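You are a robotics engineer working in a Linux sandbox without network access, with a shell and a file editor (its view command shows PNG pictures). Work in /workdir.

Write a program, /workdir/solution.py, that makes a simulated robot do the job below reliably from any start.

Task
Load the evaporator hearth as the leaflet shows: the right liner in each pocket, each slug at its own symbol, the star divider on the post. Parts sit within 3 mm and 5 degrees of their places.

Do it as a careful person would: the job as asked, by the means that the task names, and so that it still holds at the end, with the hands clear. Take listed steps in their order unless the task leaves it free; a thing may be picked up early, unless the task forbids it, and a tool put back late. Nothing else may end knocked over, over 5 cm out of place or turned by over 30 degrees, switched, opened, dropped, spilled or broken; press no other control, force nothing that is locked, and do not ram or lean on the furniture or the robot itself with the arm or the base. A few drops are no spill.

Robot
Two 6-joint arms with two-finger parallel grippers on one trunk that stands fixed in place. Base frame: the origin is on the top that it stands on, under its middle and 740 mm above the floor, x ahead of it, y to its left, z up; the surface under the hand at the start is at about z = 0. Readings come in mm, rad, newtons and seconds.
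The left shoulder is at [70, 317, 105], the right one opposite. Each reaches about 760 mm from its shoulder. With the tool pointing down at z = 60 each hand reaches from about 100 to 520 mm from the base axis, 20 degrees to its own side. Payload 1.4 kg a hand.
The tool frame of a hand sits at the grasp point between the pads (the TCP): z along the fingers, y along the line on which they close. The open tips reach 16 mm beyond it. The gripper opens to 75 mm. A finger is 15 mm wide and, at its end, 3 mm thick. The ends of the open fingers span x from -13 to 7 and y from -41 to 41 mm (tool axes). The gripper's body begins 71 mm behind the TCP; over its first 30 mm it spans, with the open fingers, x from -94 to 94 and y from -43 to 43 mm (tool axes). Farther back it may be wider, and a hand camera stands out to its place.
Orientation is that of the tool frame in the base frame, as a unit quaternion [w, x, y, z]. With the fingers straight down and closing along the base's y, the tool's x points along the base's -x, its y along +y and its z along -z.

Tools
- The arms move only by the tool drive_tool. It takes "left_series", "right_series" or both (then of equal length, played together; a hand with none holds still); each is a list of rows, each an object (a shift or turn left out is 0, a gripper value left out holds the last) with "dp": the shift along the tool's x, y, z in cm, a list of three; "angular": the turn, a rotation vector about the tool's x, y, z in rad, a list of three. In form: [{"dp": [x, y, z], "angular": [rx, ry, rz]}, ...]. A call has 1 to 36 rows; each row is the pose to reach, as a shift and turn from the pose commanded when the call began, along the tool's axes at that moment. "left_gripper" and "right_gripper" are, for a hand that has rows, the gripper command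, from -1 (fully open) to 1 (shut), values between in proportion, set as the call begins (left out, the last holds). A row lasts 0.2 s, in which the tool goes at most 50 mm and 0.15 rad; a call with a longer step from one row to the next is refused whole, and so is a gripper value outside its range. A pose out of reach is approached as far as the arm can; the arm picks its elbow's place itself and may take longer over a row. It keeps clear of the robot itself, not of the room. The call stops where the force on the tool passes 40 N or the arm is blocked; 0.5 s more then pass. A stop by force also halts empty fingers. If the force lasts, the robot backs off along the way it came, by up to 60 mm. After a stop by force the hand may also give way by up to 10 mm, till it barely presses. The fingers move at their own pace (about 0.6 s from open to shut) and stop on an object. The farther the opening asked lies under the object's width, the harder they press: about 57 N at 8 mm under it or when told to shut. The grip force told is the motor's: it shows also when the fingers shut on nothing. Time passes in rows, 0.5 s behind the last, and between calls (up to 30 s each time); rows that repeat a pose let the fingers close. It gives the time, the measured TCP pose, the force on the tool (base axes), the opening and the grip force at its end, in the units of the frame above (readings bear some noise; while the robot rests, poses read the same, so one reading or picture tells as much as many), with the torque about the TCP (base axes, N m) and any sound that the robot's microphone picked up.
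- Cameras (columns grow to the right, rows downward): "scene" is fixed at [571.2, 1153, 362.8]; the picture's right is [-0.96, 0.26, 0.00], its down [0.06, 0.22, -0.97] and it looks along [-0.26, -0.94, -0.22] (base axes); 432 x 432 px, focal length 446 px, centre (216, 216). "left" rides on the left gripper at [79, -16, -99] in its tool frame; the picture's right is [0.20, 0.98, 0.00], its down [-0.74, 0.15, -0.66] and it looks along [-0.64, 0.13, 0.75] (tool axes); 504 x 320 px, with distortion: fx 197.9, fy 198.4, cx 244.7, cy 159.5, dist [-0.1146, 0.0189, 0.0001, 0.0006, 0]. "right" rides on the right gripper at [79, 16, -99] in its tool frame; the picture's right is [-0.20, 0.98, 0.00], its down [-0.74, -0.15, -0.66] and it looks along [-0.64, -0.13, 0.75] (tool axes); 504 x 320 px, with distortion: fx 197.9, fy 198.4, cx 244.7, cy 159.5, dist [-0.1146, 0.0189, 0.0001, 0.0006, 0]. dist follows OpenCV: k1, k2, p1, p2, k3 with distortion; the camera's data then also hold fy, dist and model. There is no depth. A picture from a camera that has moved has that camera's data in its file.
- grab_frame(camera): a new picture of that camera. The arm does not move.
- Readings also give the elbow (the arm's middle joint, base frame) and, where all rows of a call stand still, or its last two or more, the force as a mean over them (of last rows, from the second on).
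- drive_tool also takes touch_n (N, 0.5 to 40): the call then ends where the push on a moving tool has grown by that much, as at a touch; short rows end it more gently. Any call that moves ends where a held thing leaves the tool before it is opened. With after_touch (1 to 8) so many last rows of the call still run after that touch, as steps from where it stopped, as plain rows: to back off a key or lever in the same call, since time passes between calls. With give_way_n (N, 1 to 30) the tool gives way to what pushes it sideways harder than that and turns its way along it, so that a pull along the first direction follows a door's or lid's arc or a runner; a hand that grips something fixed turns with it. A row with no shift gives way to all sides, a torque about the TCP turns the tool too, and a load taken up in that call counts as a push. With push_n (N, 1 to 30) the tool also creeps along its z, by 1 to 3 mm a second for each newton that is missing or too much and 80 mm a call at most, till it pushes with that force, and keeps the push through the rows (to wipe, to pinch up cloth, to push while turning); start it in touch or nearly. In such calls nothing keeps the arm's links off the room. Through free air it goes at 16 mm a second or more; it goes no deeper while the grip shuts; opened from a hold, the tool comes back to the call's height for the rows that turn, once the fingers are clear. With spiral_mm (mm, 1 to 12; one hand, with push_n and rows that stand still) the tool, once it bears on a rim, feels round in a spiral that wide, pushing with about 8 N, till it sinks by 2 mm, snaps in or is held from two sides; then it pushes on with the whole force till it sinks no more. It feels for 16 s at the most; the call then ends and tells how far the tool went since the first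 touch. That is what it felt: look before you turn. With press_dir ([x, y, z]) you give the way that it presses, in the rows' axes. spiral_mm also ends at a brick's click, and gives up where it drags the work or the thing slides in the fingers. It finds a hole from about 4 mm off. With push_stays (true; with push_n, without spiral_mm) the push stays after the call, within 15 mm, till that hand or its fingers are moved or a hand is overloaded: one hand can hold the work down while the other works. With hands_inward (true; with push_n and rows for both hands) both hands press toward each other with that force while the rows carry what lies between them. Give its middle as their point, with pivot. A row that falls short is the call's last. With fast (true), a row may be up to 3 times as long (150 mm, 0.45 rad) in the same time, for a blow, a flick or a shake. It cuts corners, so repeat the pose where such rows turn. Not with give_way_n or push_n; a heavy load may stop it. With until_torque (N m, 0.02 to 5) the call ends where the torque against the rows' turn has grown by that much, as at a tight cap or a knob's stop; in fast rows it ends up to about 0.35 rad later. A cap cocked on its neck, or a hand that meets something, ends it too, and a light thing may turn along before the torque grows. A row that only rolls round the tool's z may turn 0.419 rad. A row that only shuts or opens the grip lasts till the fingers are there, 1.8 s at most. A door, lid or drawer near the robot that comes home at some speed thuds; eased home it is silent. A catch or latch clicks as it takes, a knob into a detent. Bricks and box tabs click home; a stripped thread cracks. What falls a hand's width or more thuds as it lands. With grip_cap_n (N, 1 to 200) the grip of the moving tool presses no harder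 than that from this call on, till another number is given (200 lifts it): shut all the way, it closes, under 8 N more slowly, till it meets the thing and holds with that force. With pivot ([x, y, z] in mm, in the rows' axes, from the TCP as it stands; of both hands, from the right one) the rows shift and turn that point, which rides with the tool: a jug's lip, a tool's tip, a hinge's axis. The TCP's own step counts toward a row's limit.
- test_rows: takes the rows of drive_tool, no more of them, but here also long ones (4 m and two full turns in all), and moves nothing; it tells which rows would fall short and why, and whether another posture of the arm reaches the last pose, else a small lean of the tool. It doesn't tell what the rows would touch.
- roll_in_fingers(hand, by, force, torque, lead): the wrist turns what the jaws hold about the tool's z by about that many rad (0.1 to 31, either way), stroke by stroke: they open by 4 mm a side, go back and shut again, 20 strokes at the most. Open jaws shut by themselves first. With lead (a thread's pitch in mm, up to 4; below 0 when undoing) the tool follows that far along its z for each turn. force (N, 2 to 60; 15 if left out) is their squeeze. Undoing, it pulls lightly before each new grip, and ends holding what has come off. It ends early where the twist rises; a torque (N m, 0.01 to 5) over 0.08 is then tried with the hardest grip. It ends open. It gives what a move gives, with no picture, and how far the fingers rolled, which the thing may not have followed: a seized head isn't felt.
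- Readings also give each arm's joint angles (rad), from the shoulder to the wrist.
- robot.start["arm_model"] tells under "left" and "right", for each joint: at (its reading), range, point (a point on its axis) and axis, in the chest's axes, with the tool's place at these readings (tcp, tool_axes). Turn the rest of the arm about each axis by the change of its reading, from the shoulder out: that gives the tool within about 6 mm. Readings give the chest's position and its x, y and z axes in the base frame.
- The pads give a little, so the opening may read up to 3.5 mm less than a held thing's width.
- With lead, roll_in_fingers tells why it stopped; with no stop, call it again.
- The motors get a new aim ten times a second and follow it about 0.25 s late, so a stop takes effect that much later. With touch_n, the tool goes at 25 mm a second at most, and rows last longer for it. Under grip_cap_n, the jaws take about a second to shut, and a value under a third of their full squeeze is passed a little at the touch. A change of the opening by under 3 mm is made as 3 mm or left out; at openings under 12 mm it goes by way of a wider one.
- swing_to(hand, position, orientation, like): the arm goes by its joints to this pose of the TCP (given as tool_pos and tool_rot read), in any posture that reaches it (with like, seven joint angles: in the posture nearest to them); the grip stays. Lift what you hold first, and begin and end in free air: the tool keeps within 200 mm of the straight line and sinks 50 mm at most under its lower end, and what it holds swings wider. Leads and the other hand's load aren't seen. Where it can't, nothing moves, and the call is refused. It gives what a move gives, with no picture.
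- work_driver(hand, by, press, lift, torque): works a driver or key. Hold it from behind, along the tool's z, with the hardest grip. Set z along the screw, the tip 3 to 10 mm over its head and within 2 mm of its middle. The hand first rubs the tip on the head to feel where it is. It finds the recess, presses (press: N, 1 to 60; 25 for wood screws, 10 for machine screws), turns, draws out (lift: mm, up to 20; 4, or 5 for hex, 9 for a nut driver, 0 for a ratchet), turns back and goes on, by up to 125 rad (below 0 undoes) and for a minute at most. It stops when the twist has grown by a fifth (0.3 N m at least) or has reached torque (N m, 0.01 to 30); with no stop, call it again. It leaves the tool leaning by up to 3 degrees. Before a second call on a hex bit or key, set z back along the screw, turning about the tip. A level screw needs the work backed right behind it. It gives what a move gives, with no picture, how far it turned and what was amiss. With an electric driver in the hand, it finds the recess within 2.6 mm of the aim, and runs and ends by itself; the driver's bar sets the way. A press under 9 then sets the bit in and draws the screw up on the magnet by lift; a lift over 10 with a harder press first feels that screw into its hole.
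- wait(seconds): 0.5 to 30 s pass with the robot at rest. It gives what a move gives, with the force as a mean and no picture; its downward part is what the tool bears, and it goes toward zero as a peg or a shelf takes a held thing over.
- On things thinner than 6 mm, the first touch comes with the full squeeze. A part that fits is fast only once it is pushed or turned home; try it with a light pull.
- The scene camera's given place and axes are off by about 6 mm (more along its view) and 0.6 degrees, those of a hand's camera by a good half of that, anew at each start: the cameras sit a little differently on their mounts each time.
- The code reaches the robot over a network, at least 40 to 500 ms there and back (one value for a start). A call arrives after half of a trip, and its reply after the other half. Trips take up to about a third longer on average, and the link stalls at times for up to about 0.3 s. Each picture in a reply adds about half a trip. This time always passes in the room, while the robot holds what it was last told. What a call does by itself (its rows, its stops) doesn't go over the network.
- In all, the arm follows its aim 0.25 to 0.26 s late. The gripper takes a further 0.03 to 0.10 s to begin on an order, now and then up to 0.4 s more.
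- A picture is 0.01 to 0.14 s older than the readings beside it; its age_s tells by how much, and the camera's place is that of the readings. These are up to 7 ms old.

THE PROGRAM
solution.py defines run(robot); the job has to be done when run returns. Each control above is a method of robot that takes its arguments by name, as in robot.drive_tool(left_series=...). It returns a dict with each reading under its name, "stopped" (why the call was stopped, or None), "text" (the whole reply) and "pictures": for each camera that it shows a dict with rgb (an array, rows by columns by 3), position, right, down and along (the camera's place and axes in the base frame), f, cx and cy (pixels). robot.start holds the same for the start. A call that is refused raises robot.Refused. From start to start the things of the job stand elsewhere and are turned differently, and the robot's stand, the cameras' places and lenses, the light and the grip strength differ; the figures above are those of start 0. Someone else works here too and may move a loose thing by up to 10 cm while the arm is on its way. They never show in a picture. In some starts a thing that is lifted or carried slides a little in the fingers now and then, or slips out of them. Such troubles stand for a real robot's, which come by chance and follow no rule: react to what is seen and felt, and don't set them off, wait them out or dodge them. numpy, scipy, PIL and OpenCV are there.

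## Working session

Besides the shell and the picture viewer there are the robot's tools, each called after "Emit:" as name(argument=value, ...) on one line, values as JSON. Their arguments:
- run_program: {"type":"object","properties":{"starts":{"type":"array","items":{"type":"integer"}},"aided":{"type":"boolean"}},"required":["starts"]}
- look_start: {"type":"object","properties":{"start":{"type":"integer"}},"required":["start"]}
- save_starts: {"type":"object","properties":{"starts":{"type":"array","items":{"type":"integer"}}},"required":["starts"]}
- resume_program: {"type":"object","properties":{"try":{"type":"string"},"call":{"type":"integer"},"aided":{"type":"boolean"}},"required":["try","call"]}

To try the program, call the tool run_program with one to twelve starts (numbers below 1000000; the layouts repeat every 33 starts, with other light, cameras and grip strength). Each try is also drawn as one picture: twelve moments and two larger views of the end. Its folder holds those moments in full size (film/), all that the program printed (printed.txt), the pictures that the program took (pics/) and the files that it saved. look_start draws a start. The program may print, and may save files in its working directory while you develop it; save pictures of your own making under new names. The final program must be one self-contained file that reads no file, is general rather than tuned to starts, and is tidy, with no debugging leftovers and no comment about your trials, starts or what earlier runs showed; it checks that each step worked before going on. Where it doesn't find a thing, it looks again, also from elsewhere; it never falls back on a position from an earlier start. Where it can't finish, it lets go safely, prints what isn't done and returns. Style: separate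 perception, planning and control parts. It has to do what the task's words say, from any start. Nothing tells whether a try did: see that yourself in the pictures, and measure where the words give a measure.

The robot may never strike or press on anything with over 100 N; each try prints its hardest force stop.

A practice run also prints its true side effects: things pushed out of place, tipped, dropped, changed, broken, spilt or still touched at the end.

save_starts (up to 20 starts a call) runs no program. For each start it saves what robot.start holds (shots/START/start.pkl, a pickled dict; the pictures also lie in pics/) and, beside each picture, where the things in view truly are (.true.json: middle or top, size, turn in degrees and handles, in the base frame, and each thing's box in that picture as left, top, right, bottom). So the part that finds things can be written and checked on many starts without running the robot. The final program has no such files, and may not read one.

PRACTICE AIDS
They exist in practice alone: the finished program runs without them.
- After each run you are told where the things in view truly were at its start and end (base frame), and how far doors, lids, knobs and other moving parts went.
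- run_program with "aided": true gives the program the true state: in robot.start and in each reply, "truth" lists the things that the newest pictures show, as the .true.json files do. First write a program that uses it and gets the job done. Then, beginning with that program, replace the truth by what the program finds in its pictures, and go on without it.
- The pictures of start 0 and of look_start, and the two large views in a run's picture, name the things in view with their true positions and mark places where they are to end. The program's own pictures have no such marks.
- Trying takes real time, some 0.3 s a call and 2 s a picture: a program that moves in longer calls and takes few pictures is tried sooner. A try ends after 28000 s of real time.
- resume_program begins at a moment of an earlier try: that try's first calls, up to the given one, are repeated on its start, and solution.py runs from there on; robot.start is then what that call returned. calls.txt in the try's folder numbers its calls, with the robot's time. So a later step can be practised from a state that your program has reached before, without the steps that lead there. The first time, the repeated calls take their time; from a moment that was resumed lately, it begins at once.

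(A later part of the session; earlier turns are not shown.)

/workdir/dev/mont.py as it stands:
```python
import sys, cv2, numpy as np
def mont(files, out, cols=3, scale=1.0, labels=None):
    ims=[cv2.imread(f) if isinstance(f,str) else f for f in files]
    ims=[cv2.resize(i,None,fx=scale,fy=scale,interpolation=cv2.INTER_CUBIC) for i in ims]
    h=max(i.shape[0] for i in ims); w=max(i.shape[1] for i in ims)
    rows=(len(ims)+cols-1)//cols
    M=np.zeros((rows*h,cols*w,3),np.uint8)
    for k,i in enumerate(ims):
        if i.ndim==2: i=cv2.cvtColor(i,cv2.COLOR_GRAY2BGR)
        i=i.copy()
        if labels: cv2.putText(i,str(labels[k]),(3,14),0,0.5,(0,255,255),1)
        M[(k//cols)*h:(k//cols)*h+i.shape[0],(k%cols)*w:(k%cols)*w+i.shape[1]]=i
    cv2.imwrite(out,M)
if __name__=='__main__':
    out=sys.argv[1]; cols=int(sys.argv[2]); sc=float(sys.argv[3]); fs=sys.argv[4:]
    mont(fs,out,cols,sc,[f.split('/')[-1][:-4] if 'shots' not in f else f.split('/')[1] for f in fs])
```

View /workdir/view/a.png

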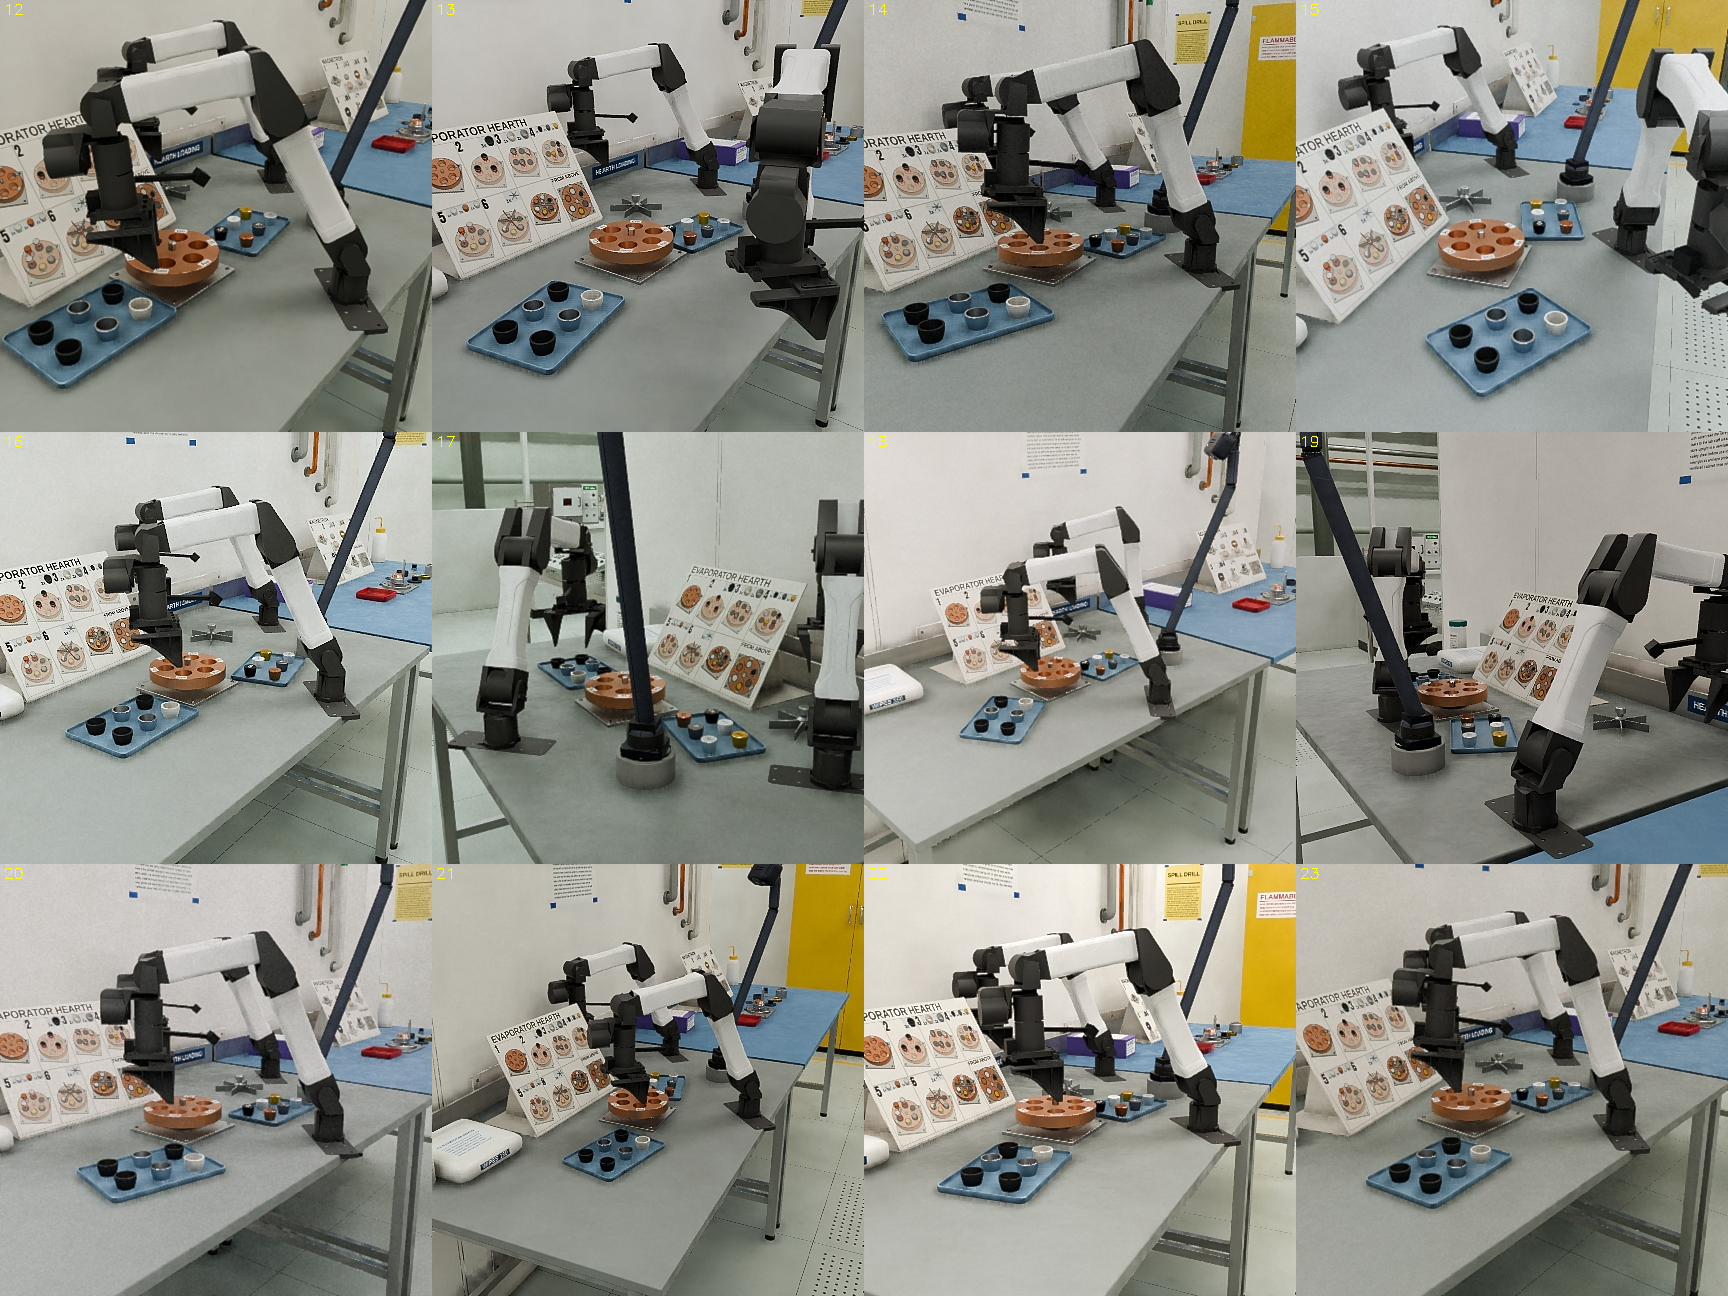

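Emit:
look_start(start=1)

```text
time: 0.0
left_tool_pos: [186.3, 630.0, 109.2]
left_tool_rot: [-0.005, -0.008, 1.0, 0.003]
left_force: [0.0, -0.5, -0.4]
left_ft_torque: [0.01, -0.01, -0.02]
left_opening: 75.0
left_finger_force: 0.1
left_joint angles: [-1.091, 0.387, 0.0, 1.424, 1.33, 1.581, -1.073]
left_elbow: [115.1, 405.9, 349.1]
right_tool_pos: [388.0, -220.5, 122.0]
right_tool_rot: [-0.012, -0.003, 1.0, 0.001]
right_force: [0.7, -0.6, 0.9]
right_ft_torque: [0.0, -0.03, 0.02]
right_opening: 75.0
right_finger_force: 0.1
right_joint angles: [0.208, 0.447, 0.0, 1.293, 1.424, 1.562, 0.201]
right_elbow: [191.0, -272.2, 343.1]
chest position: [-0.3, -0.1, 105.0]
chest axes: [[1.0, 0.0, 0.0], [0.0, 1.0, 0.0], [0.0, 0.0, 1.0]]
pictures: runs/003_start1/pics/000_scene.png, runs/003_start1/pics/000_right.png, runs/003_start1/pics/000_left.png
```

View /workdir/runs/003_start1/pics/000_scene.png

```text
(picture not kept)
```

```bash
cd /workdir; python3 dev/mont.py view/a.png 3 1.2 $(for i in 3 4 6 8 11 12 14 16 17; do echo shots/$i/pics/000_left.png; done); python3 - <<'E'
import pickle, numpy as np
from scipy.spatial.transform import Rotation as Ro
np.set_printoptions(precision=3,suppress=True,linewidth=200)
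for i in range(8):
    s=pickle.load(open(f'shots/{i}/start.pkl','rb'))
    for h in ['left','right']:
        p=s['pictures'][h]; q=s[h+'_tool_rot']; R=Ro.from_quat([*q[1:],q[0]]).as_matrix()
        print(i,h,R.T@(p['position']-s[h+'_tool_pos']),R.T@p['right'],R.T@p['along'],p['f'],p['fy'],p['cx'],p['cy'],p['dist'],p['rgb'].shape)
    p=s['pictures']['scene']; print(p['f'],p['rgb'].shape, s['chest position'])
E
```

```text
0 left [ 77.84  -16.257 -99.151] [ 0.201  0.979 -0.001] [-0.642  0.133  0.755] 197.9 198.4 244.7 159.5 [-0.115  0.019  0.     0.001  0.   ] (320, 504, 3)
0 right [ 79.453  15.918 -99.783] [-0.202  0.98   0.   ] [-0.642 -0.133  0.755] 197.9 198.4 244.7 159.5 [-0.115  0.019  0.     0.001  0.   ] (320, 504, 3)
446.1 (432, 432, 3) [-0.0, 0.0, 105.0]
1 left [ 77.874 -16.467 -99.232] [0.203 0.979 0.001] [-0.643  0.133  0.754] 197.9 198.4 244.7 159.5 [-0.115  0.019  0.     0.001  0.   ] (320, 504, 3)
1 right [ 79.325  15.77  -99.793] [-0.202  0.979 -0.002] [-0.643 -0.131  0.755] 197.9 198.4 244.7 159.5 [-0.115  0.019  0.     0.001  0.   ] (320, 504, 3)
547.8 (432, 432, 3) [-0.3, -0.1, 105.0]
2 left [ 77.947 -16.654 -99.216] [ 0.201  0.98  -0.001] [-0.643  0.133  0.754] 197.9 198.4 244.7 159.5 [-0.115  0.019  0.     0.001  0.   ] (320, 504, 3)
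2 right [ 79.002  15.637 -99.741] [-0.203  0.979 -0.001] [-0.644 -0.133  0.753] 197.9 198.4 244.7 159.5 [-0.115  0.019  0.     0.001  0.   ] (320, 504, 3)
580.4 (432, 432, 3) [0.0, 0.0, 104.9]
3 left [ 77.996 -16.236 -99.359] [0.201 0.98  0.001] [-0.643  0.131  0.754] 197.9 198.4 244.7 159.5 [-0.115  0.019  0.     0.001  0.   ] (320, 504, 3)
3 right [ 79.195  15.628 -99.82 ] [-0.203  0.979 -0.001] [-0.643 -0.133  0.755] 197.9 198.4 244.7 159.5 [-0.115  0.019  0.     0.001  0.   ] (320, 504, 3)
593.5 (432, 432, 3) [0.0, 0.0, 105.0]
4 left [ 78.029 -16.84  -99.129] [0.204 0.979 0.002] [-0.642  0.132  0.755] 197.9 198.4 244.7 159.5 [-0.115  0.019  0.     0.001  0.   ] (320, 504, 3)
4 right [ 79.127  15.572 -99.739] [-0.202  0.979  0.001] [-0.643 -0.133  0.754] 197.9 198.4 244.7 159.5 [-0.115  0.019  0.     0.001  0.   ] (320, 504, 3)
593.5 (432, 432, 3) [0.2, -0.2, 104.9]
5 left [ 78.079 -16.664 -99.221] [0.202 0.979 0.001] [-0.644  0.132  0.753] 197.9 198.4 244.7 159.5 [-0.115  0.019  0.     0.001  0.   ] (320, 504, 3)
5 right [ 78.906  15.339 -99.922] [-0.203  0.979 -0.   ] [-0.644 -0.133  0.753] 197.9 198.4 244.7 159.5 [-0.115  0.019  0.     0.001  0.   ] (320, 504, 3)
593.5 (432, 432, 3) [0.2, -0.1, 105.1]
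6 left [ 77.799 -16.599 -99.404] [ 0.204  0.979 -0.001] [-0.642  0.134  0.755] 197.9 198.4 244.7 159.5 [-0.115  0.019  0.     0.001  0.   ] (320, 504, 3)
6 right [ 79.298  15.733 -99.902] [-0.201  0.979 -0.   ] [-0.643 -0.132  0.755] 197.9 198.4 244.7 159.5 [-0.115  0.019  0.     0.001  0.   ] (320, 504, 3)
413.1 (432, 432, 3) [0.0, -0.0, 105.0]
7 left [ 77.704 -16.314 -99.052] [0.202 0.979 0.001] [-0.643  0.132  0.754] 197.9 198.4 244.7 159.5 [-0.115  0.019  0.     0.001  0.   ] (320, 504, 3)
7 right [ 79.404  15.629 -99.908] [-0.203  0.979 -0.001] [-0.644 -0.133  0.753] 197.9 198.4 244.7 159.5 [-0.115  0.019  0.     0.001  0.   ] (320, 504, 3)
593.5 (432, 432, 3) [-0.1, 0.0, 105.0]
```

View /workdir/view/a.png

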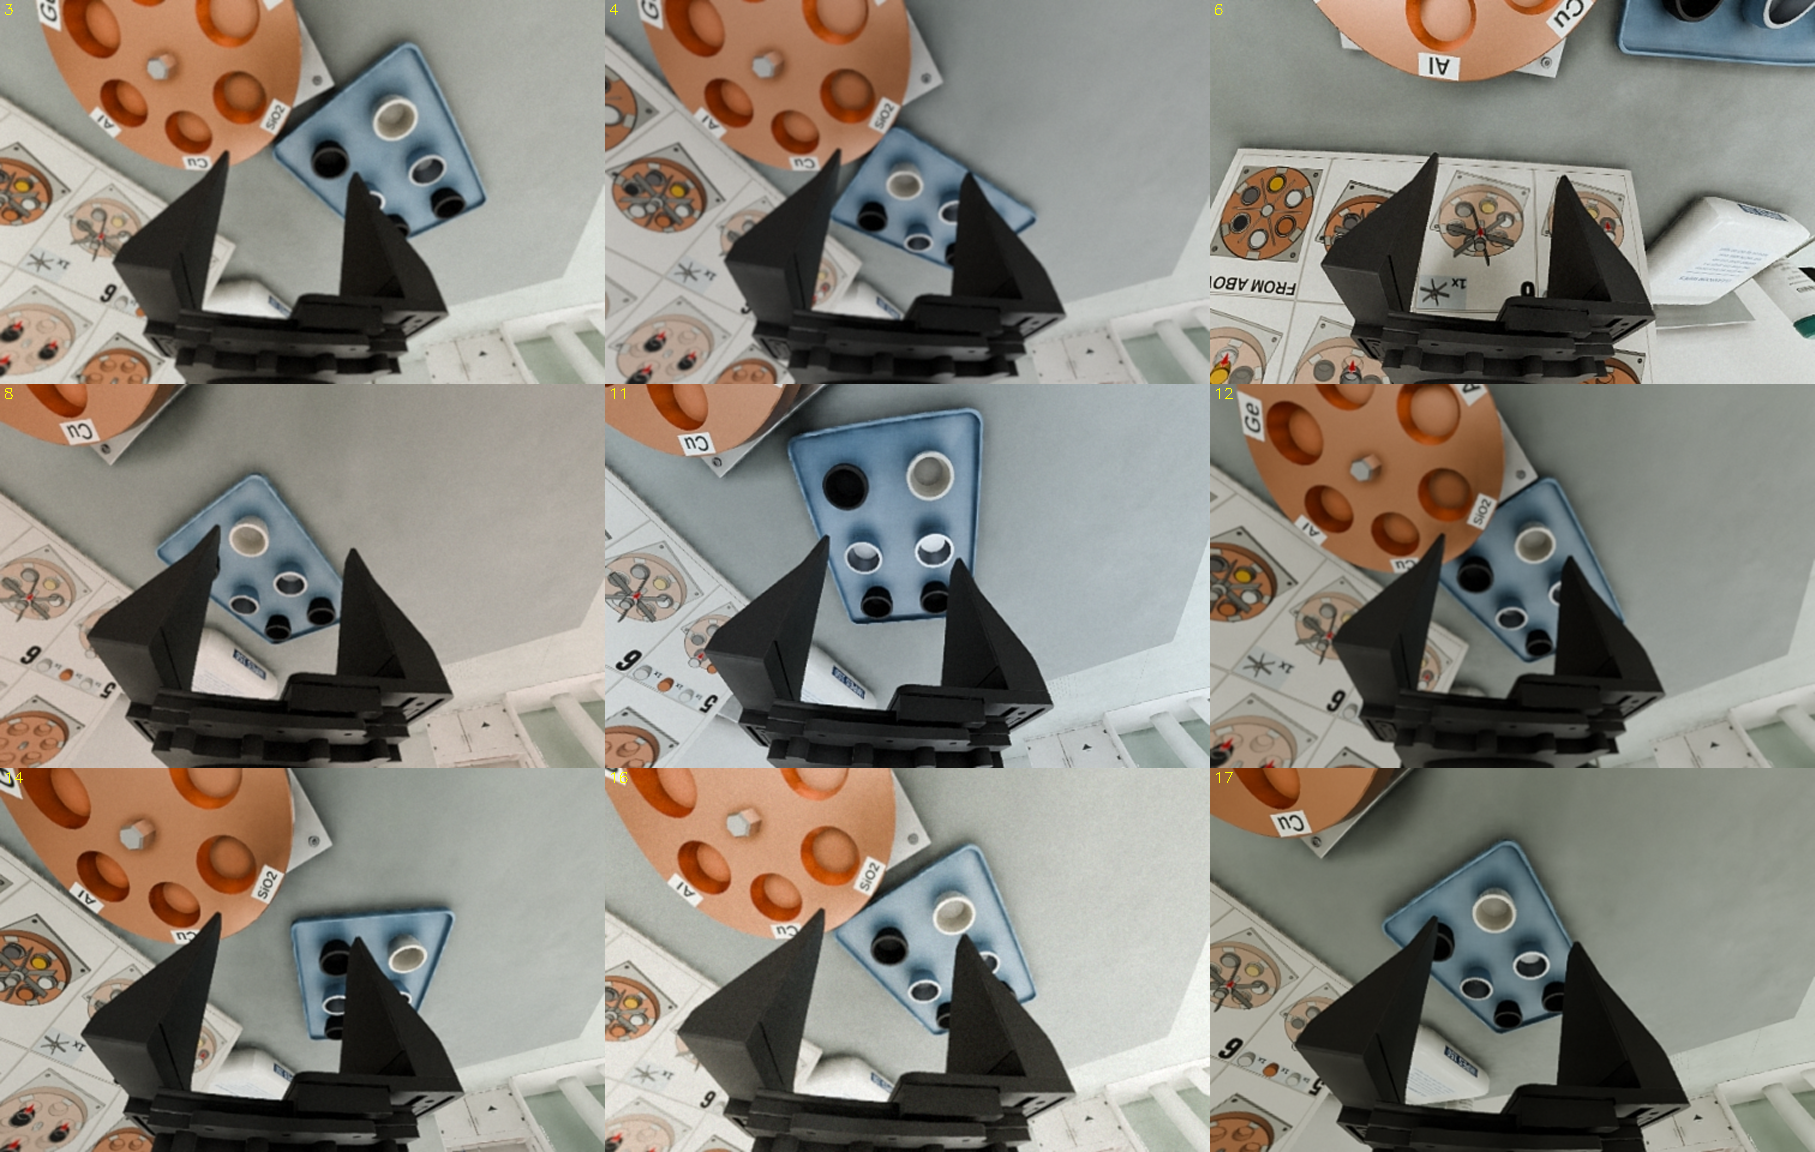

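```bash
cd /workdir; cat > dev/base.py <<'E'
import pickle, time
import numpy as np, cv2
from scipy.spatial.transform import Rotation as Ro
from scipy.optimize import least_squares
np.set_printoptions(precision=2,suppress=True,linewidth=200)
def pose(R,p):
    T=np.eye(4); T[:3,:3]=R; T[:3,3]=p; return T
def inv(T): return pose(T[:3,:3].T,-T[:3,:3].T@T[:3,3])
def rv(v): return Ro.from_rotvec(v).as_matrix()
def rz(a): return rv([0,0,a])
def lg(R): return Ro.from_matrix(R).as_rotvec()
DOWN=np.diag([-1.,1,-1])
def tool(r,h):
    q=r[h+'_tool_rot']; return pose(Ro.from_quat([*q[1:],q[0]]).as_matrix(),r[h+'_tool_pos'])
def quat(R):
    q=Ro.from_matrix(R).as_quat(); return [float(q[3]),*map(float,q[:3])]
def campose(p): return pose(Ro.from_matrix(np.c_[p['right'],p['down'],p['along']]).as_matrix(),p['position'])
def ap(T,P): return np.asarray(P)@T[:3,:3].T+T[:3,3]
class Kin:
    def __init__(s,start,h):
        m=start['arm_model'][h]; c=np.array(start['chest position'])
        s.at=np.array(m['at']); s.rng=np.array(m['range']); s.pt=np.array(m['point'])+c; s.ax=np.array(m['axis'])
        s.T0=pose(Ro.from_matrix(np.array(m['tool_axes']).T).as_matrix(),np.array(m['tcp'])+c)
        s.J=[0,1,3,4,5,6]
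    def fk(s,q,full=False):
        T=np.eye(4); A=[];P=[]
        for j in s.J:
            A.append(T[:3,:3]@s.ax[j]); P.append(ap(T,s.pt[j]))
            R=rv(s.ax[j]/np.linalg.norm(s.ax[j])*(q[j]-s.at[j])); T=T@pose(R,s.pt[j]-R@s.pt[j])
        T=T@s.T0
        return (T,np.array(A),np.array(P)) if full else T
    def ik(s,T,q0=None):
        q=np.array(s.at if q0 is None else q0,float)
        for it in range(100):
            F,A,P=s.fk(q,True)
            e=np.r_[T[:3,3]-F[:3,3],200*lg(T[:3,:3]@F[:3,:3].T)]
            if np.linalg.norm(e)<0.05: break
            Jm=np.r_[np.cross(A,F[:3,3]-P).T,200*A.T]
            d=np.linalg.solve(Jm.T@Jm+25*np.eye(6),Jm.T@e)
            d*=min(1,0.3/np.abs(d).max())
            q[s.J]+=d; q=np.clip(q,s.rng[:,0],s.rng[:,1])
        return q,np.linalg.norm(e)
def K(p): return np.array([[p['f'],0,p['cx']],[0,p.get('fy',p['f']),p['cy']],[0,0,1]])
def D(p): return np.array(p.get('dist',np.zeros(5)),float)
def rays(p,uv):
    uv=np.asarray(uv,float).reshape(-1,1,2)
    n=cv2.undistortPointsIter(uv,K(p),D(p),None,None,(3,100,1e-9)).reshape(-1,2)
    return np.c_[n,np.ones(len(n))]
def hit(p,uv,z,T=None):
    T=campose(p) if T is None else T
    d=rays(p,uv)@T[:3,:3].T
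    return T[:3,3]+d*((z-T[2,3])/d[:,2])[:,None]
def projc(p,C):
    C=np.asarray(C,float); x=C[...,0]/C[...,2]; y=C[...,1]/C[...,2]; k=D(p); r2=x*x+y*y
    g=1+k[0]*r2+k[1]*r2*r2
    u=x*g+2*k[2]*x*y+k[3]*(r2+2*x*x); v=y*g+k[2]*(r2+2*y*y)+2*k[3]*x*y
    return np.stack([p['f']*u+p['cx'],p.get('fy',p['f'])*v+p['cy']],-1)
def proj(p,P,T=None):
    T=campose(p) if T is None else T
    return projc(p,ap(inv(T),P))
class Rig:
    def __init__(s,robot):
        s.robot=robot; s.r=robot.start; s.cmd={h:tool(s.r,h) for h in ('left','right')}; s.log=[('start',dict(s.r))]
    def swing(s,h,T):
        try: s.r=s.robot.swing_to(hand=h,position=[float(x) for x in T[:3,3]],orientation=quat(T[:3,:3]))
        except s.robot.Refused as e:
            print('refused',e); return False
        s.cmd[h]=T.copy(); s.rep('swing',h); return True
    def rep(s,tag,h):
        M=tool(s.r,h); c=s.cmd[h]
        print(tag,h,'t',s.r['time'],'cmd',c[:3,3],'err',M[:3,3]-c[:3,3],np.degrees(lg(M[:3,:3]@c[:3,:3].T)),'F',s.r[h+'_force'],'open',s.r[h+'_opening'],s.r[h+'_finger_force'],s.r['stopped'],list(s.r.get('pictures',{})))
        s.log.append((tag,dict(s.r,cmd=c.copy(),hand=h)))
    def move(s,h,T,step=30,astep=0.12,hold=0,**kw):
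        d=inv(s.cmd[h])@T; w=lg(d[:3,:3]); n=int(max(1,np.ceil(np.linalg.norm(d[:3,3])/step),np.ceil(np.linalg.norm(w)/astep)))
        rows=[{'dp':[float(x) for x in d[:3,3]*min(k,n)/n/10],'angular':[float(x) for x in w*min(k,n)/n]} for k in range(1,n+1+hold)]
        if 'grip' in kw: kw[h+'_gripper']=kw.pop('grip')
        s.r=s.robot.drive_tool(**{h+'_series':rows},**kw); s.cmd[h]=T.copy(); s.rep('move',h)
    def grab(s,c,tag='pic'):
        r=s.robot.grab_frame(camera=c); s.log.append((tag,dict(r,cam=c,last={k:v for k,v in s.r.items() if k!='pictures'}))); return r['pictures'][c]
    def save(s): pickle.dump(s.log,open('log.pkl','wb'))
E
python3 - <<'E'
import sys; sys.path.insert(0,'dev')
from base import *
s=pickle.load(open('shots/3/start.pkl','rb'))
p=s['pictures']['left']
print(hit(p,[[160/1.2,67/1.2]],70))
k=Kin(s,'left'); print(k.fk(s['left_joint angles']),tool(s,'left'))
for z in [20,70,120,160,200,240,280]:
    out=[]
    for r in range(100,700,20):
        q,e=k.ik(pose(DOWN,[60+r,300,z]))
        if e<1: out.append(r)
    print(z,out[:1],out[-1:])
for tilt in [-20,20,40]:
  for z in [20,70,120,160,200,240,280,320]:
    out=[]
    for r in range(100,800,20):
        q,e=k.ik(pose(rv([0,-np.radians(tilt),0])@DOWN,[60+r,300,z]))
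        if e<1: out.append(r)
    print(tilt,z,out[:1],out[-1:])
import json
for i in range(33):
    T=json.load(open(f'shots/{i}/pics/000_scene.true.json'))['things']
    dl=lambda x:int(np.hypot(x['centre'][0]-60,x['centre'][1]-300)); dr=lambda x:int(np.hypot(x['centre'][0]-60,x['centre'][1]+300))
    print(i,'liner',sorted(dl(x) for x in T if x['name'].endswith('liner')),'slug',sorted(dl(x) for x in T if x['name'].endswith('slug')),sorted(dr(x) for x in T if x['name'].endswith('slug')),'star',[(dl(x),dr(x)) for x in T if x['name'].startswith('star')], 'slug-mast',min([int(np.hypot(*x['centre'][:2])) for x in T if x['name'].endswith('slug')]+[999]))
E
```

```text
[[364.75 205.29  70.  ]]
[[ -1.    -0.01  -0.01 396.88]
 [ -0.01   1.    -0.01 294.14]
 [  0.01  -0.01  -1.   116.41]
 [  0.     0.     0.     1.  ]] [[ -1.    -0.01  -0.01 397.1 ]
 [ -0.01   1.    -0.01 294.  ]
 [  0.01  -0.01  -1.   116.3 ]
 [  0.     0.     0.     1.  ]]
20 [100] [460]
70 [100] [420]
120 [100] [380]
160 [120] [320]
200 [] []
240 [] []
280 [] []
-20 20 [100] [340]
-20 70 [100] [300]
-20 120 [120] [180]
-20 160 [] []
-20 200 [] []
-20 240 [] []
-20 280 [] []
-20 320 [] []
20 20 [100] [540]
20 70 [100] [520]
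20 120 [100] [500]
20 160 [100] [480]
20 200 [120] [440]
20 240 [180] [360]
20 280 [] []
20 320 [] []
40 20 [100] [640]
40 70 [100] [620]
40 120 [100] [600]
40 160 [100] [580]
40 200 [100] [540]
40 240 [100] [520]
40 280 [120] [480]
40 320 [180] [420]
0 liner [423, 425, 493, 495, 563, 564] slug [151, 195, 202, 237, 248, 283] [357, 360, 420, 422, 481, 483] star [(544, 233)] slug-mast 125
1 liner [442, 471, 508, 508, 533, 567] slug [158, 161, 187, 219, 222, 241] [370, 414, 418, 458, 470, 505] star [(436, 278)] slug-mast 136
2 liner [353, 359, 423, 428, 493, 497] slug [139, 177, 197, 225, 225, 265] [367, 380, 429, 439, 490, 501] star [(432, 264)] slug-mast 128
3 liner [325, 376, 379, 424, 438, 477] slug [269, 283, 309, 330, 342, 364] [305, 323, 365, 381, 426, 439] star [(535, 264)] slug-mast 161
4 liner [411, 440, 477, 479, 502, 537] slug [183, 200, 234, 244, 258, 284] [364, 383, 412, 424, 441, 465] star [(502, 233)] slug-mast 125
5 liner [410, 429, 479, 495, 548, 562] slug [205, 224, 257, 266, 280, 308] [339, 360, 400, 417, 460, 476] star [(501, 244)] slug-mast 142
6 liner [176, 214, 241, 266, 271, 314] slug [212, 246, 269, 298, 327, 351] [278, 283, 340, 344, 402, 406] star [(558, 356)] slug-mast 105
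7 liner [419, 456, 482, 515, 546, 576] slug [214, 219, 227, 276, 280, 286] [334, 374, 387, 419, 421, 462] star [(509, 199)] slug-mast 131
8 liner [397, 444, 455, 495, 495, 543] slug [339, 359, 387, 400, 417, 441] [177, 216, 232, 263, 291, 315] star [(596, 252)] slug-mast 125
9 liner [464, 492, 528, 531, 555, 587] slug [181, 210, 241, 251, 263, 296] [338, 357, 397, 415, 459, 474] star [(463, 306)] slug-mast 123
10 liner [374, 409, 438, 469, 504, 531] slug [147, 155, 163, 208, 214, 220] [395, 440, 442, 482, 492, 529] star [(554, 234)] slug-mast 155
11 liner [307, 337, 374, 399, 441, 463] slug [343, 364, 394, 403, 421, 447] [190, 217, 250, 271, 311, 327] star [(620, 223)] slug-mast 148
12 liner [365, 413, 421, 463, 481, 518] slug [251, 277, 310, 312, 332, 362] [290, 306, 351, 364, 413, 424] star [(610, 323)] slug-mast 137
13 liner [411, 461, 465, 509, 522, 562] slug [223, 227, 235, 285, 289, 295] [339, 379, 390, 426, 444, 476] star [(483, 315)] slug-mast 146
14 liner [407, 415, 477, 485, 547, 554] slug [188, 192, 215, 250, 253, 271] [341, 386, 389, 429, 441, 476] star [(539, 235)] slug-mast 121
15 liner [320, 334, 389, 402, 459, 470] slug [151, 189, 207, 237, 237, 277] [346, 365, 406, 422, 468, 482] star [(454, 300)] slug-mast 109
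16 liner [361, 409, 419, 460, 480, 516] slug [151, 181, 210, 224, 233, 268] [357, 379, 417, 436, 477, 494] star [(506, 242)] slug-mast 122
17 liner [368, 418, 421, 467, 475, 517] slug [356, 369, 391, 418, 429, 448] [183, 218, 239, 267, 298, 321] star [(594, 220)] slug-mast 144
18 liner [370, 402, 435, 443, 463, 499] slug [235, 252, 281, 297, 310, 334] [317, 339, 378, 396, 438, 454] star [(578, 226)] slug-mast 143
19 liner [254, 304, 311, 353, 361, 402] slug [196, 231, 253, 275, 281, 318] [328, 338, 390, 398, 452, 459] star [(534, 497)] slug-mast 129
20 liner [335, 346, 405, 414, 475, 483] slug [168, 189, 226, 229, 246, 275] [336, 374, 389, 422, 444, 474] star [(452, 207)] slug-mast 104
21 liner [378, 405, 445, 469, 513, 534] slug [266, 295, 333, 348, 381] [300, 303, 361, 364, 425] star [(577, 266)] slug-mast 166
22 liner [398, 447, 455, 497, 514, 552] slug [197, 197, 216, 258, 258, 273] [341, 387, 388, 429, 439, 475] star [(428, 287)] slug-mast 125
23 liner [326, 364, 389, 422, 455, 483] slug [215, 224, 248, 277, 284, 305] [318, 357, 372, 405, 427, 456] star [(537, 232)] slug-mast 117
24 liner [398, 423, 465, 487, 534, 552] slug [180, 192, 220, 242, 251, 274] [335, 380, 383, 422, 435, 470] star [(459, 306)] slug-mast 108
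25 liner [377, 419, 437, 474, 500, 533] slug [117, 161, 172, 205, 213, 248] [395, 396, 457, 457, 519, 520] star [(490, 269)] slug-mast 146
26 liner [340, 390, 394, 439, 446, 488] slug [324, 348, 380, 385, 404, 432] [223, 241, 284, 298, 345, 358] star [(657, 283)] slug-mast 156
27 liner [446, 460, 516, 528, 586, 596] slug [190, 192, 213, 251, 253, 270] [366, 400, 422, 451, 479, 505] star [(451, 226)] slug-mast 155
28 liner [346, 392, 405, 444, 444, 491] slug [224, 242, 273, 300, 326] [337, 353, 399, 412, 472] star [(474, 282)] slug-mast 156
29 liner [401, 416, 471, 483, 541, 552] slug [159, 185, 219, 227, 239, 272] [359, 379, 419, 437, 480, 496] star [(464, 295)] slug-mast 131
30 liner [445, 463, 515, 530, 584, 597] slug [303, 310, 330, 365, 371, 388] [293, 313, 354, 370, 415, 429] star [(547, 273)] slug-mast 177
31 liner [370, 422, 423, 469, 480, 521] slug [237, 237, 251, 298, 299, 310] [332, 369, 387, 418, 443, 471] star [(527, 216)] slug-mast 149
32 liner [352, 367, 422, 434, 491, 502] slug [192, 203, 231, 253, 262, 284] [356, 381, 414, 415, 436, 466] star [(454, 249)] slug-mast 125
```

```bash
cd /workdir; sed -i 's/q\[s.J\]+=d; q=np.clip(q,s.rng\[:,0\],s.rng\[:,1\])/q[s.J]+=d/; s/return q,np.linalg.norm(e)$/return q,np.linalg.norm(e)+1000*np.abs(q-np.clip(q,s.rng[:,0],s.rng[:,1])).sum()/' dev/base.py
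cat > dev/e1.py <<'E'
def run(robot):
    g=Rig(robot); h='left'; k=Kin(robot.start,h)
    def ori(head,tilt,roll=0): return rz(np.radians(head))@rv([0,-np.radians(tilt),0])@DOWN@rz(np.radians(roll))
    def go(p,head,tilt,roll=0,tag='pic'):
        T=pose(ori(head,tilt,roll),p); print(k.ik(T))
        g.move(h,T); print(g.r['text'] if tag=='txt' else '')
    go([370,260,200],-10,20,tag='txt')
    go([400,200,200],-17,15)
    go([420,190,130],-17,0)
    go([420,190,110],-17,-15)
    go([330,220,130],-17,30)
    go([400,150,240],-32,50)
    go([440,130,200],-32,45)
    go([500,200,190],-32,45)
    go([420,60,190],-32,45)
    go([400,70,130],-32,35)
    go([480,210,130],-32,35)
    go([400,330,150],10,10)
    go([440,400,130],17,10)
    go([440,400,70],17,10)
    go([400,330,150],10,10)
    go([300,150,150],-35,0)
    go([240,10,130],-58,0)
    go([240,10,70],-58,0)
    go([240,10,150],-58,10)
    go([280,-150,120],-64,30)
    go([280,-150,80],-64,30)
    go([240,10,160],-58,10)
    g.swing(h,pose(ori(20,10),[300,400,160])); print(g.r['text'])
    r=robot.grab_frame(camera='scene'); print(r['text'], r.keys())
    r=robot.test_rows(left_series=[{'dp':[-10,0,0],'angular':[0,0,0]},{'dp':[-40,0,0],'angular':[0,0,0]}]); print(r)
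    h='right'; k=Kin(robot.start,h)
    go([340,-170,120],25,0)
    go([340,-170,80],25,0)
    go([296,-181,70],25,0)
    g.save()
E
cat dev/base.py dev/e1.py > solution.py; python3 - <<'E'
import sys; sys.path.insert(0,'dev')
from base import *
s=pickle.load(open('shots/3/start.pkl','rb'))
k=Kin(s,'left')
for tilt in [-20,0,10,20,30,40]:
  for z in [20,70,120,160,200,240,280]:
    out=[]
    for r in range(60,800,10):
        q,e=k.ik(pose(rv([0,-np.radians(tilt),0])@DOWN,[60+r,300,z]))
        if e<1: out.append(r)
    print(tilt,z,out[:1],out[-1:],end=' | ')
  print()
E
```

```text
-20 20 [60] [350] | -20 70 [60] [300] | -20 120 [120] [180] | -20 160 [] [] | -20 200 [] [] | -20 240 [] [] | -20 280 [] [] | 
0 20 [60] [460] | 0 70 [60] [430] | 0 120 [60] [390] | 0 160 [130] [320] | 0 200 [] [] | 0 240 [] [] | 0 280 [] [] | 
10 20 [60] [510] | 10 70 [60] [490] | 10 120 [60] [450] | 10 160 [90] [410] | 10 200 [160] [340] | 10 240 [] [] | 10 280 [] [] | 
20 20 [60] [550] | 20 70 [60] [530] | 20 120 [60] [510] | 20 160 [70] [480] | 20 200 [110] [440] | 20 240 [180] [370] | 20 280 [] [] | 
30 20 [60] [590] | 30 70 [60] [580] | 30 120 [60] [550] | 30 160 [60] [530] | 30 200 [80] [500] | 30 240 [120] [460] | 30 280 [180] [400] | 
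40 20 [100] [640] | 40 70 [70] [620] | 40 120 [60] [600] | 40 160 [60] [580] | 40 200 [60] [550] | 40 240 [80] [520] | 40 280 [120] [480] | 
```

Emit:
run_program(starts=[3], aided=true)

```text
start 3: the program ran to its end; ended at 41 s after 28 calls; force stops 0; side effects: none; picture: runs/004_start3/film.png
truly, at the start (base frame, mm): molybdenum liner middle [474.0, 395.0, 16.0], turned -123.0 degrees; gold slug middle [208.0, -33.0, 16.0], turned -105.0 degrees; graphite liner middle [454.0, 492.0, 16.0], turned -123.0 degrees; titanium slug middle [201.0, 54.0, 16.0], turned -141.0 degrees; alumina liner middle [377.0, 375.0, 16.0], turned -123.0 degrees; germanium slug middle [288.0, 61.0, 16.0], turned -123.0 degrees; graphite liner middle [435.0, 336.0, 16.0], turned -123.0 degrees; aluminium slug middle [161.0, 7.0, 16.0], turned -132.0 degrees; molybdenum liner middle [415.0, 433.0, 16.0], turned -123.0 degrees; copper slug middle [241.0, 101.0, 16.0], turned -150.0 degrees; graphite liner middle [512.0, 453.0, 16.0], turned -123.0 degrees; silica slug middle [248.0, 14.0, 16.0], turned -114.0 degrees; star divider middle [296.0, -181.0, 23.0], turned 65.0 degrees; liner tray middle [444.0, 414.0, 6.0], turned -123.0 degrees; slug tray middle [224.0, 34.0, 6.0], turned -130.0 degrees; leaflet middle [598.0, 27.0, 133.0], turned -122.0 degrees
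truly, at the end (base frame, mm): molybdenum liner middle [474.0, 395.0, 16.0], turned -123.0 degrees; gold slug middle [208.0, -33.0, 16.0], turned -105.0 degrees; graphite liner middle [454.0, 492.0, 16.0], turned -123.0 degrees; titanium slug middle [201.0, 54.0, 16.0], turned -141.0 degrees; alumina liner middle [377.0, 375.0, 16.0], turned -123.0 degrees; germanium slug middle [288.0, 61.0, 16.0], turned -123.0 degrees; graphite liner middle [435.0, 336.0, 16.0], turned -123.0 degrees; aluminium slug middle [161.0, 7.0, 16.0], turned -132.0 degrees; molybdenum liner middle [415.0, 433.0, 16.0], turned -123.0 degrees; copper slug middle [241.0, 101.0, 16.0], turned -150.0 degrees; graphite liner middle [512.0, 453.0, 16.0], turned -123.0 degrees; silica slug middle [248.0, 14.0, 16.0], turned -114.0 degrees; star divider middle [296.0, -181.0, 23.0], turned 65.0 degrees; liner tray middle [444.0, 414.0, 6.0], turned -123.0 degrees; slug tray middle [224.0, 34.0, 6.0], turned -130.0 degrees; leaflet middle [598.0, 27.0, 133.0], turned -122.0 degrees
'foot_top_z': [4.0, 27.0]}, {'name': 'titanium slug', 'centre': [201.0, 54.0, 16.0], 'size': [30.0, 30.0, 24.0], 'yaw': -141.0, 'tilt': 0, 'foot_top_z': [4.0, 28.0]}, {'name': 'alumina liner', 'centre': [377.0, 375.0, 16.0], 'size': [38.0, 38.0, 23.0], 'yaw': -123.0, 'tilt': 0, 'foot_top_z': [4.0, 27.0]}, {'name': 'germanium slug', 'centre': [288.0, 61.0, 16.0], 'size': [30.0, 30.0, 24.0], 'yaw': -123.0, 'tilt': 0, 'foot_top_z': [4.0, 28.0]}, {'name': 'graphite liner', 'centre': [435.0, 336.0, 16.0], 'size': [38.0, 38.0, 23.0], 'yaw': -123.0, 'tilt': 0, 'foot_top_z': [4.0, 27.0]}, {'name': 'aluminium slug', 'centre': [161.0, 7.0, 16.0], 'size': [30.0, 30.0, 24.0], 'yaw': -132.0, 'tilt': 0, 'foot_top_z': [4.0, 28.0]}, {'name':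 'molybdenum liner', 'centre': [415.0, 433.0, 16.0], 'size': [38.0, 38.0, 23.0], 'yaw': -123.0, 'tilt': 0, 'foot_top_z': [4.0, 27.0]}, {'name': 'copper slug', 'centre': [241.0, 101.0, 16.0], 'size': [30.0, 30.0, 24.0], 'yaw': -150.0, 'tilt': 0, 'foot_top_z': [4.0, 28.0]}, {'name': 'graphite liner', 'centre': [512.0, 453.0, 16.0], 'size': [38.0, 38.0, 23.0], 'yaw': -123.0, 'tilt': 0, 'foot_top_z': [4.0, 27.0]}, {'name': 'silica slug', 'centre': [248.0, 14.0, 16.0], 'size': [30.0, 30.0, 24.0], 'yaw': -114.0, 'tilt': 0, 'foot_top_z': [4.0, 28.0]}, {'name': 'star divider', 'centre': [296.0, -181.0, 23.0], 'size': [140.0, 122.0, 46.0], 'yaw': 65.0, 'tilt': 0, 'foot_top_z': [0.0, 46.0]}, {'name': 'liner tray', 'centre': [444.0, 414.0, 6.0], 'size': [230.0, 160.0, 12.0], 'yaw': -123.0, 'tilt': 0, 'foot_top_z': [0.0, 12.0]}, {'name': 'slug tray', 'centre': [224.0, 34.0, 6.0], 'size': [200.0, 140.0, 12.0], 'yaw': -130.0, 'tilt': 0, 'foot_top_z': [0.0, 12.0]}, {'name': 'leaflet', 'centre': [598.0, 27.0, 133.0], 'size': [420.0, 193.0, 265.0], 'yaw': -122.0, 'tilt': 0, 'foot_top_z': [0.0, 265.0]}], 'pictures': {}}
(array([ 0.43,  0.31,  0.  ,  1.49,  1.35,  1.57, -0.  ]), np.float64(0.0004626959118425607))
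move right t 38.6 cmd [ 340. -170.  120.] err [-1.2  0.7 -3.3] [ 0.17  1.33 -1.35] F [7.1, 2.8, 1.9] open 75.0 0.1 None []

(array([ 0.43,  0.32,  0.  ,  1.63,  1.19,  1.57, -0.  ]), np.float64(0.0023797255011669873))
move right t 39.7 cmd [ 340. -170.   80.] err [-2.6  0.4  2.8] [ 0.36  1.02 -0.4 ] F [2.5, 0.7, 2.0] open 75.0 0.0 None []

(array([0.46, 0.16, 0.  , 1.87, 1.11, 1.57, 0.03]), np.float64(0.00021955200401961323))
move right t 40.8 cmd [ 296. -181.   70.] err [-1.3  0.1 -0.6] [0.1  1.67 0.43] F [4.0, 1.1, 0.9] open 75.0 0.0 None []
```

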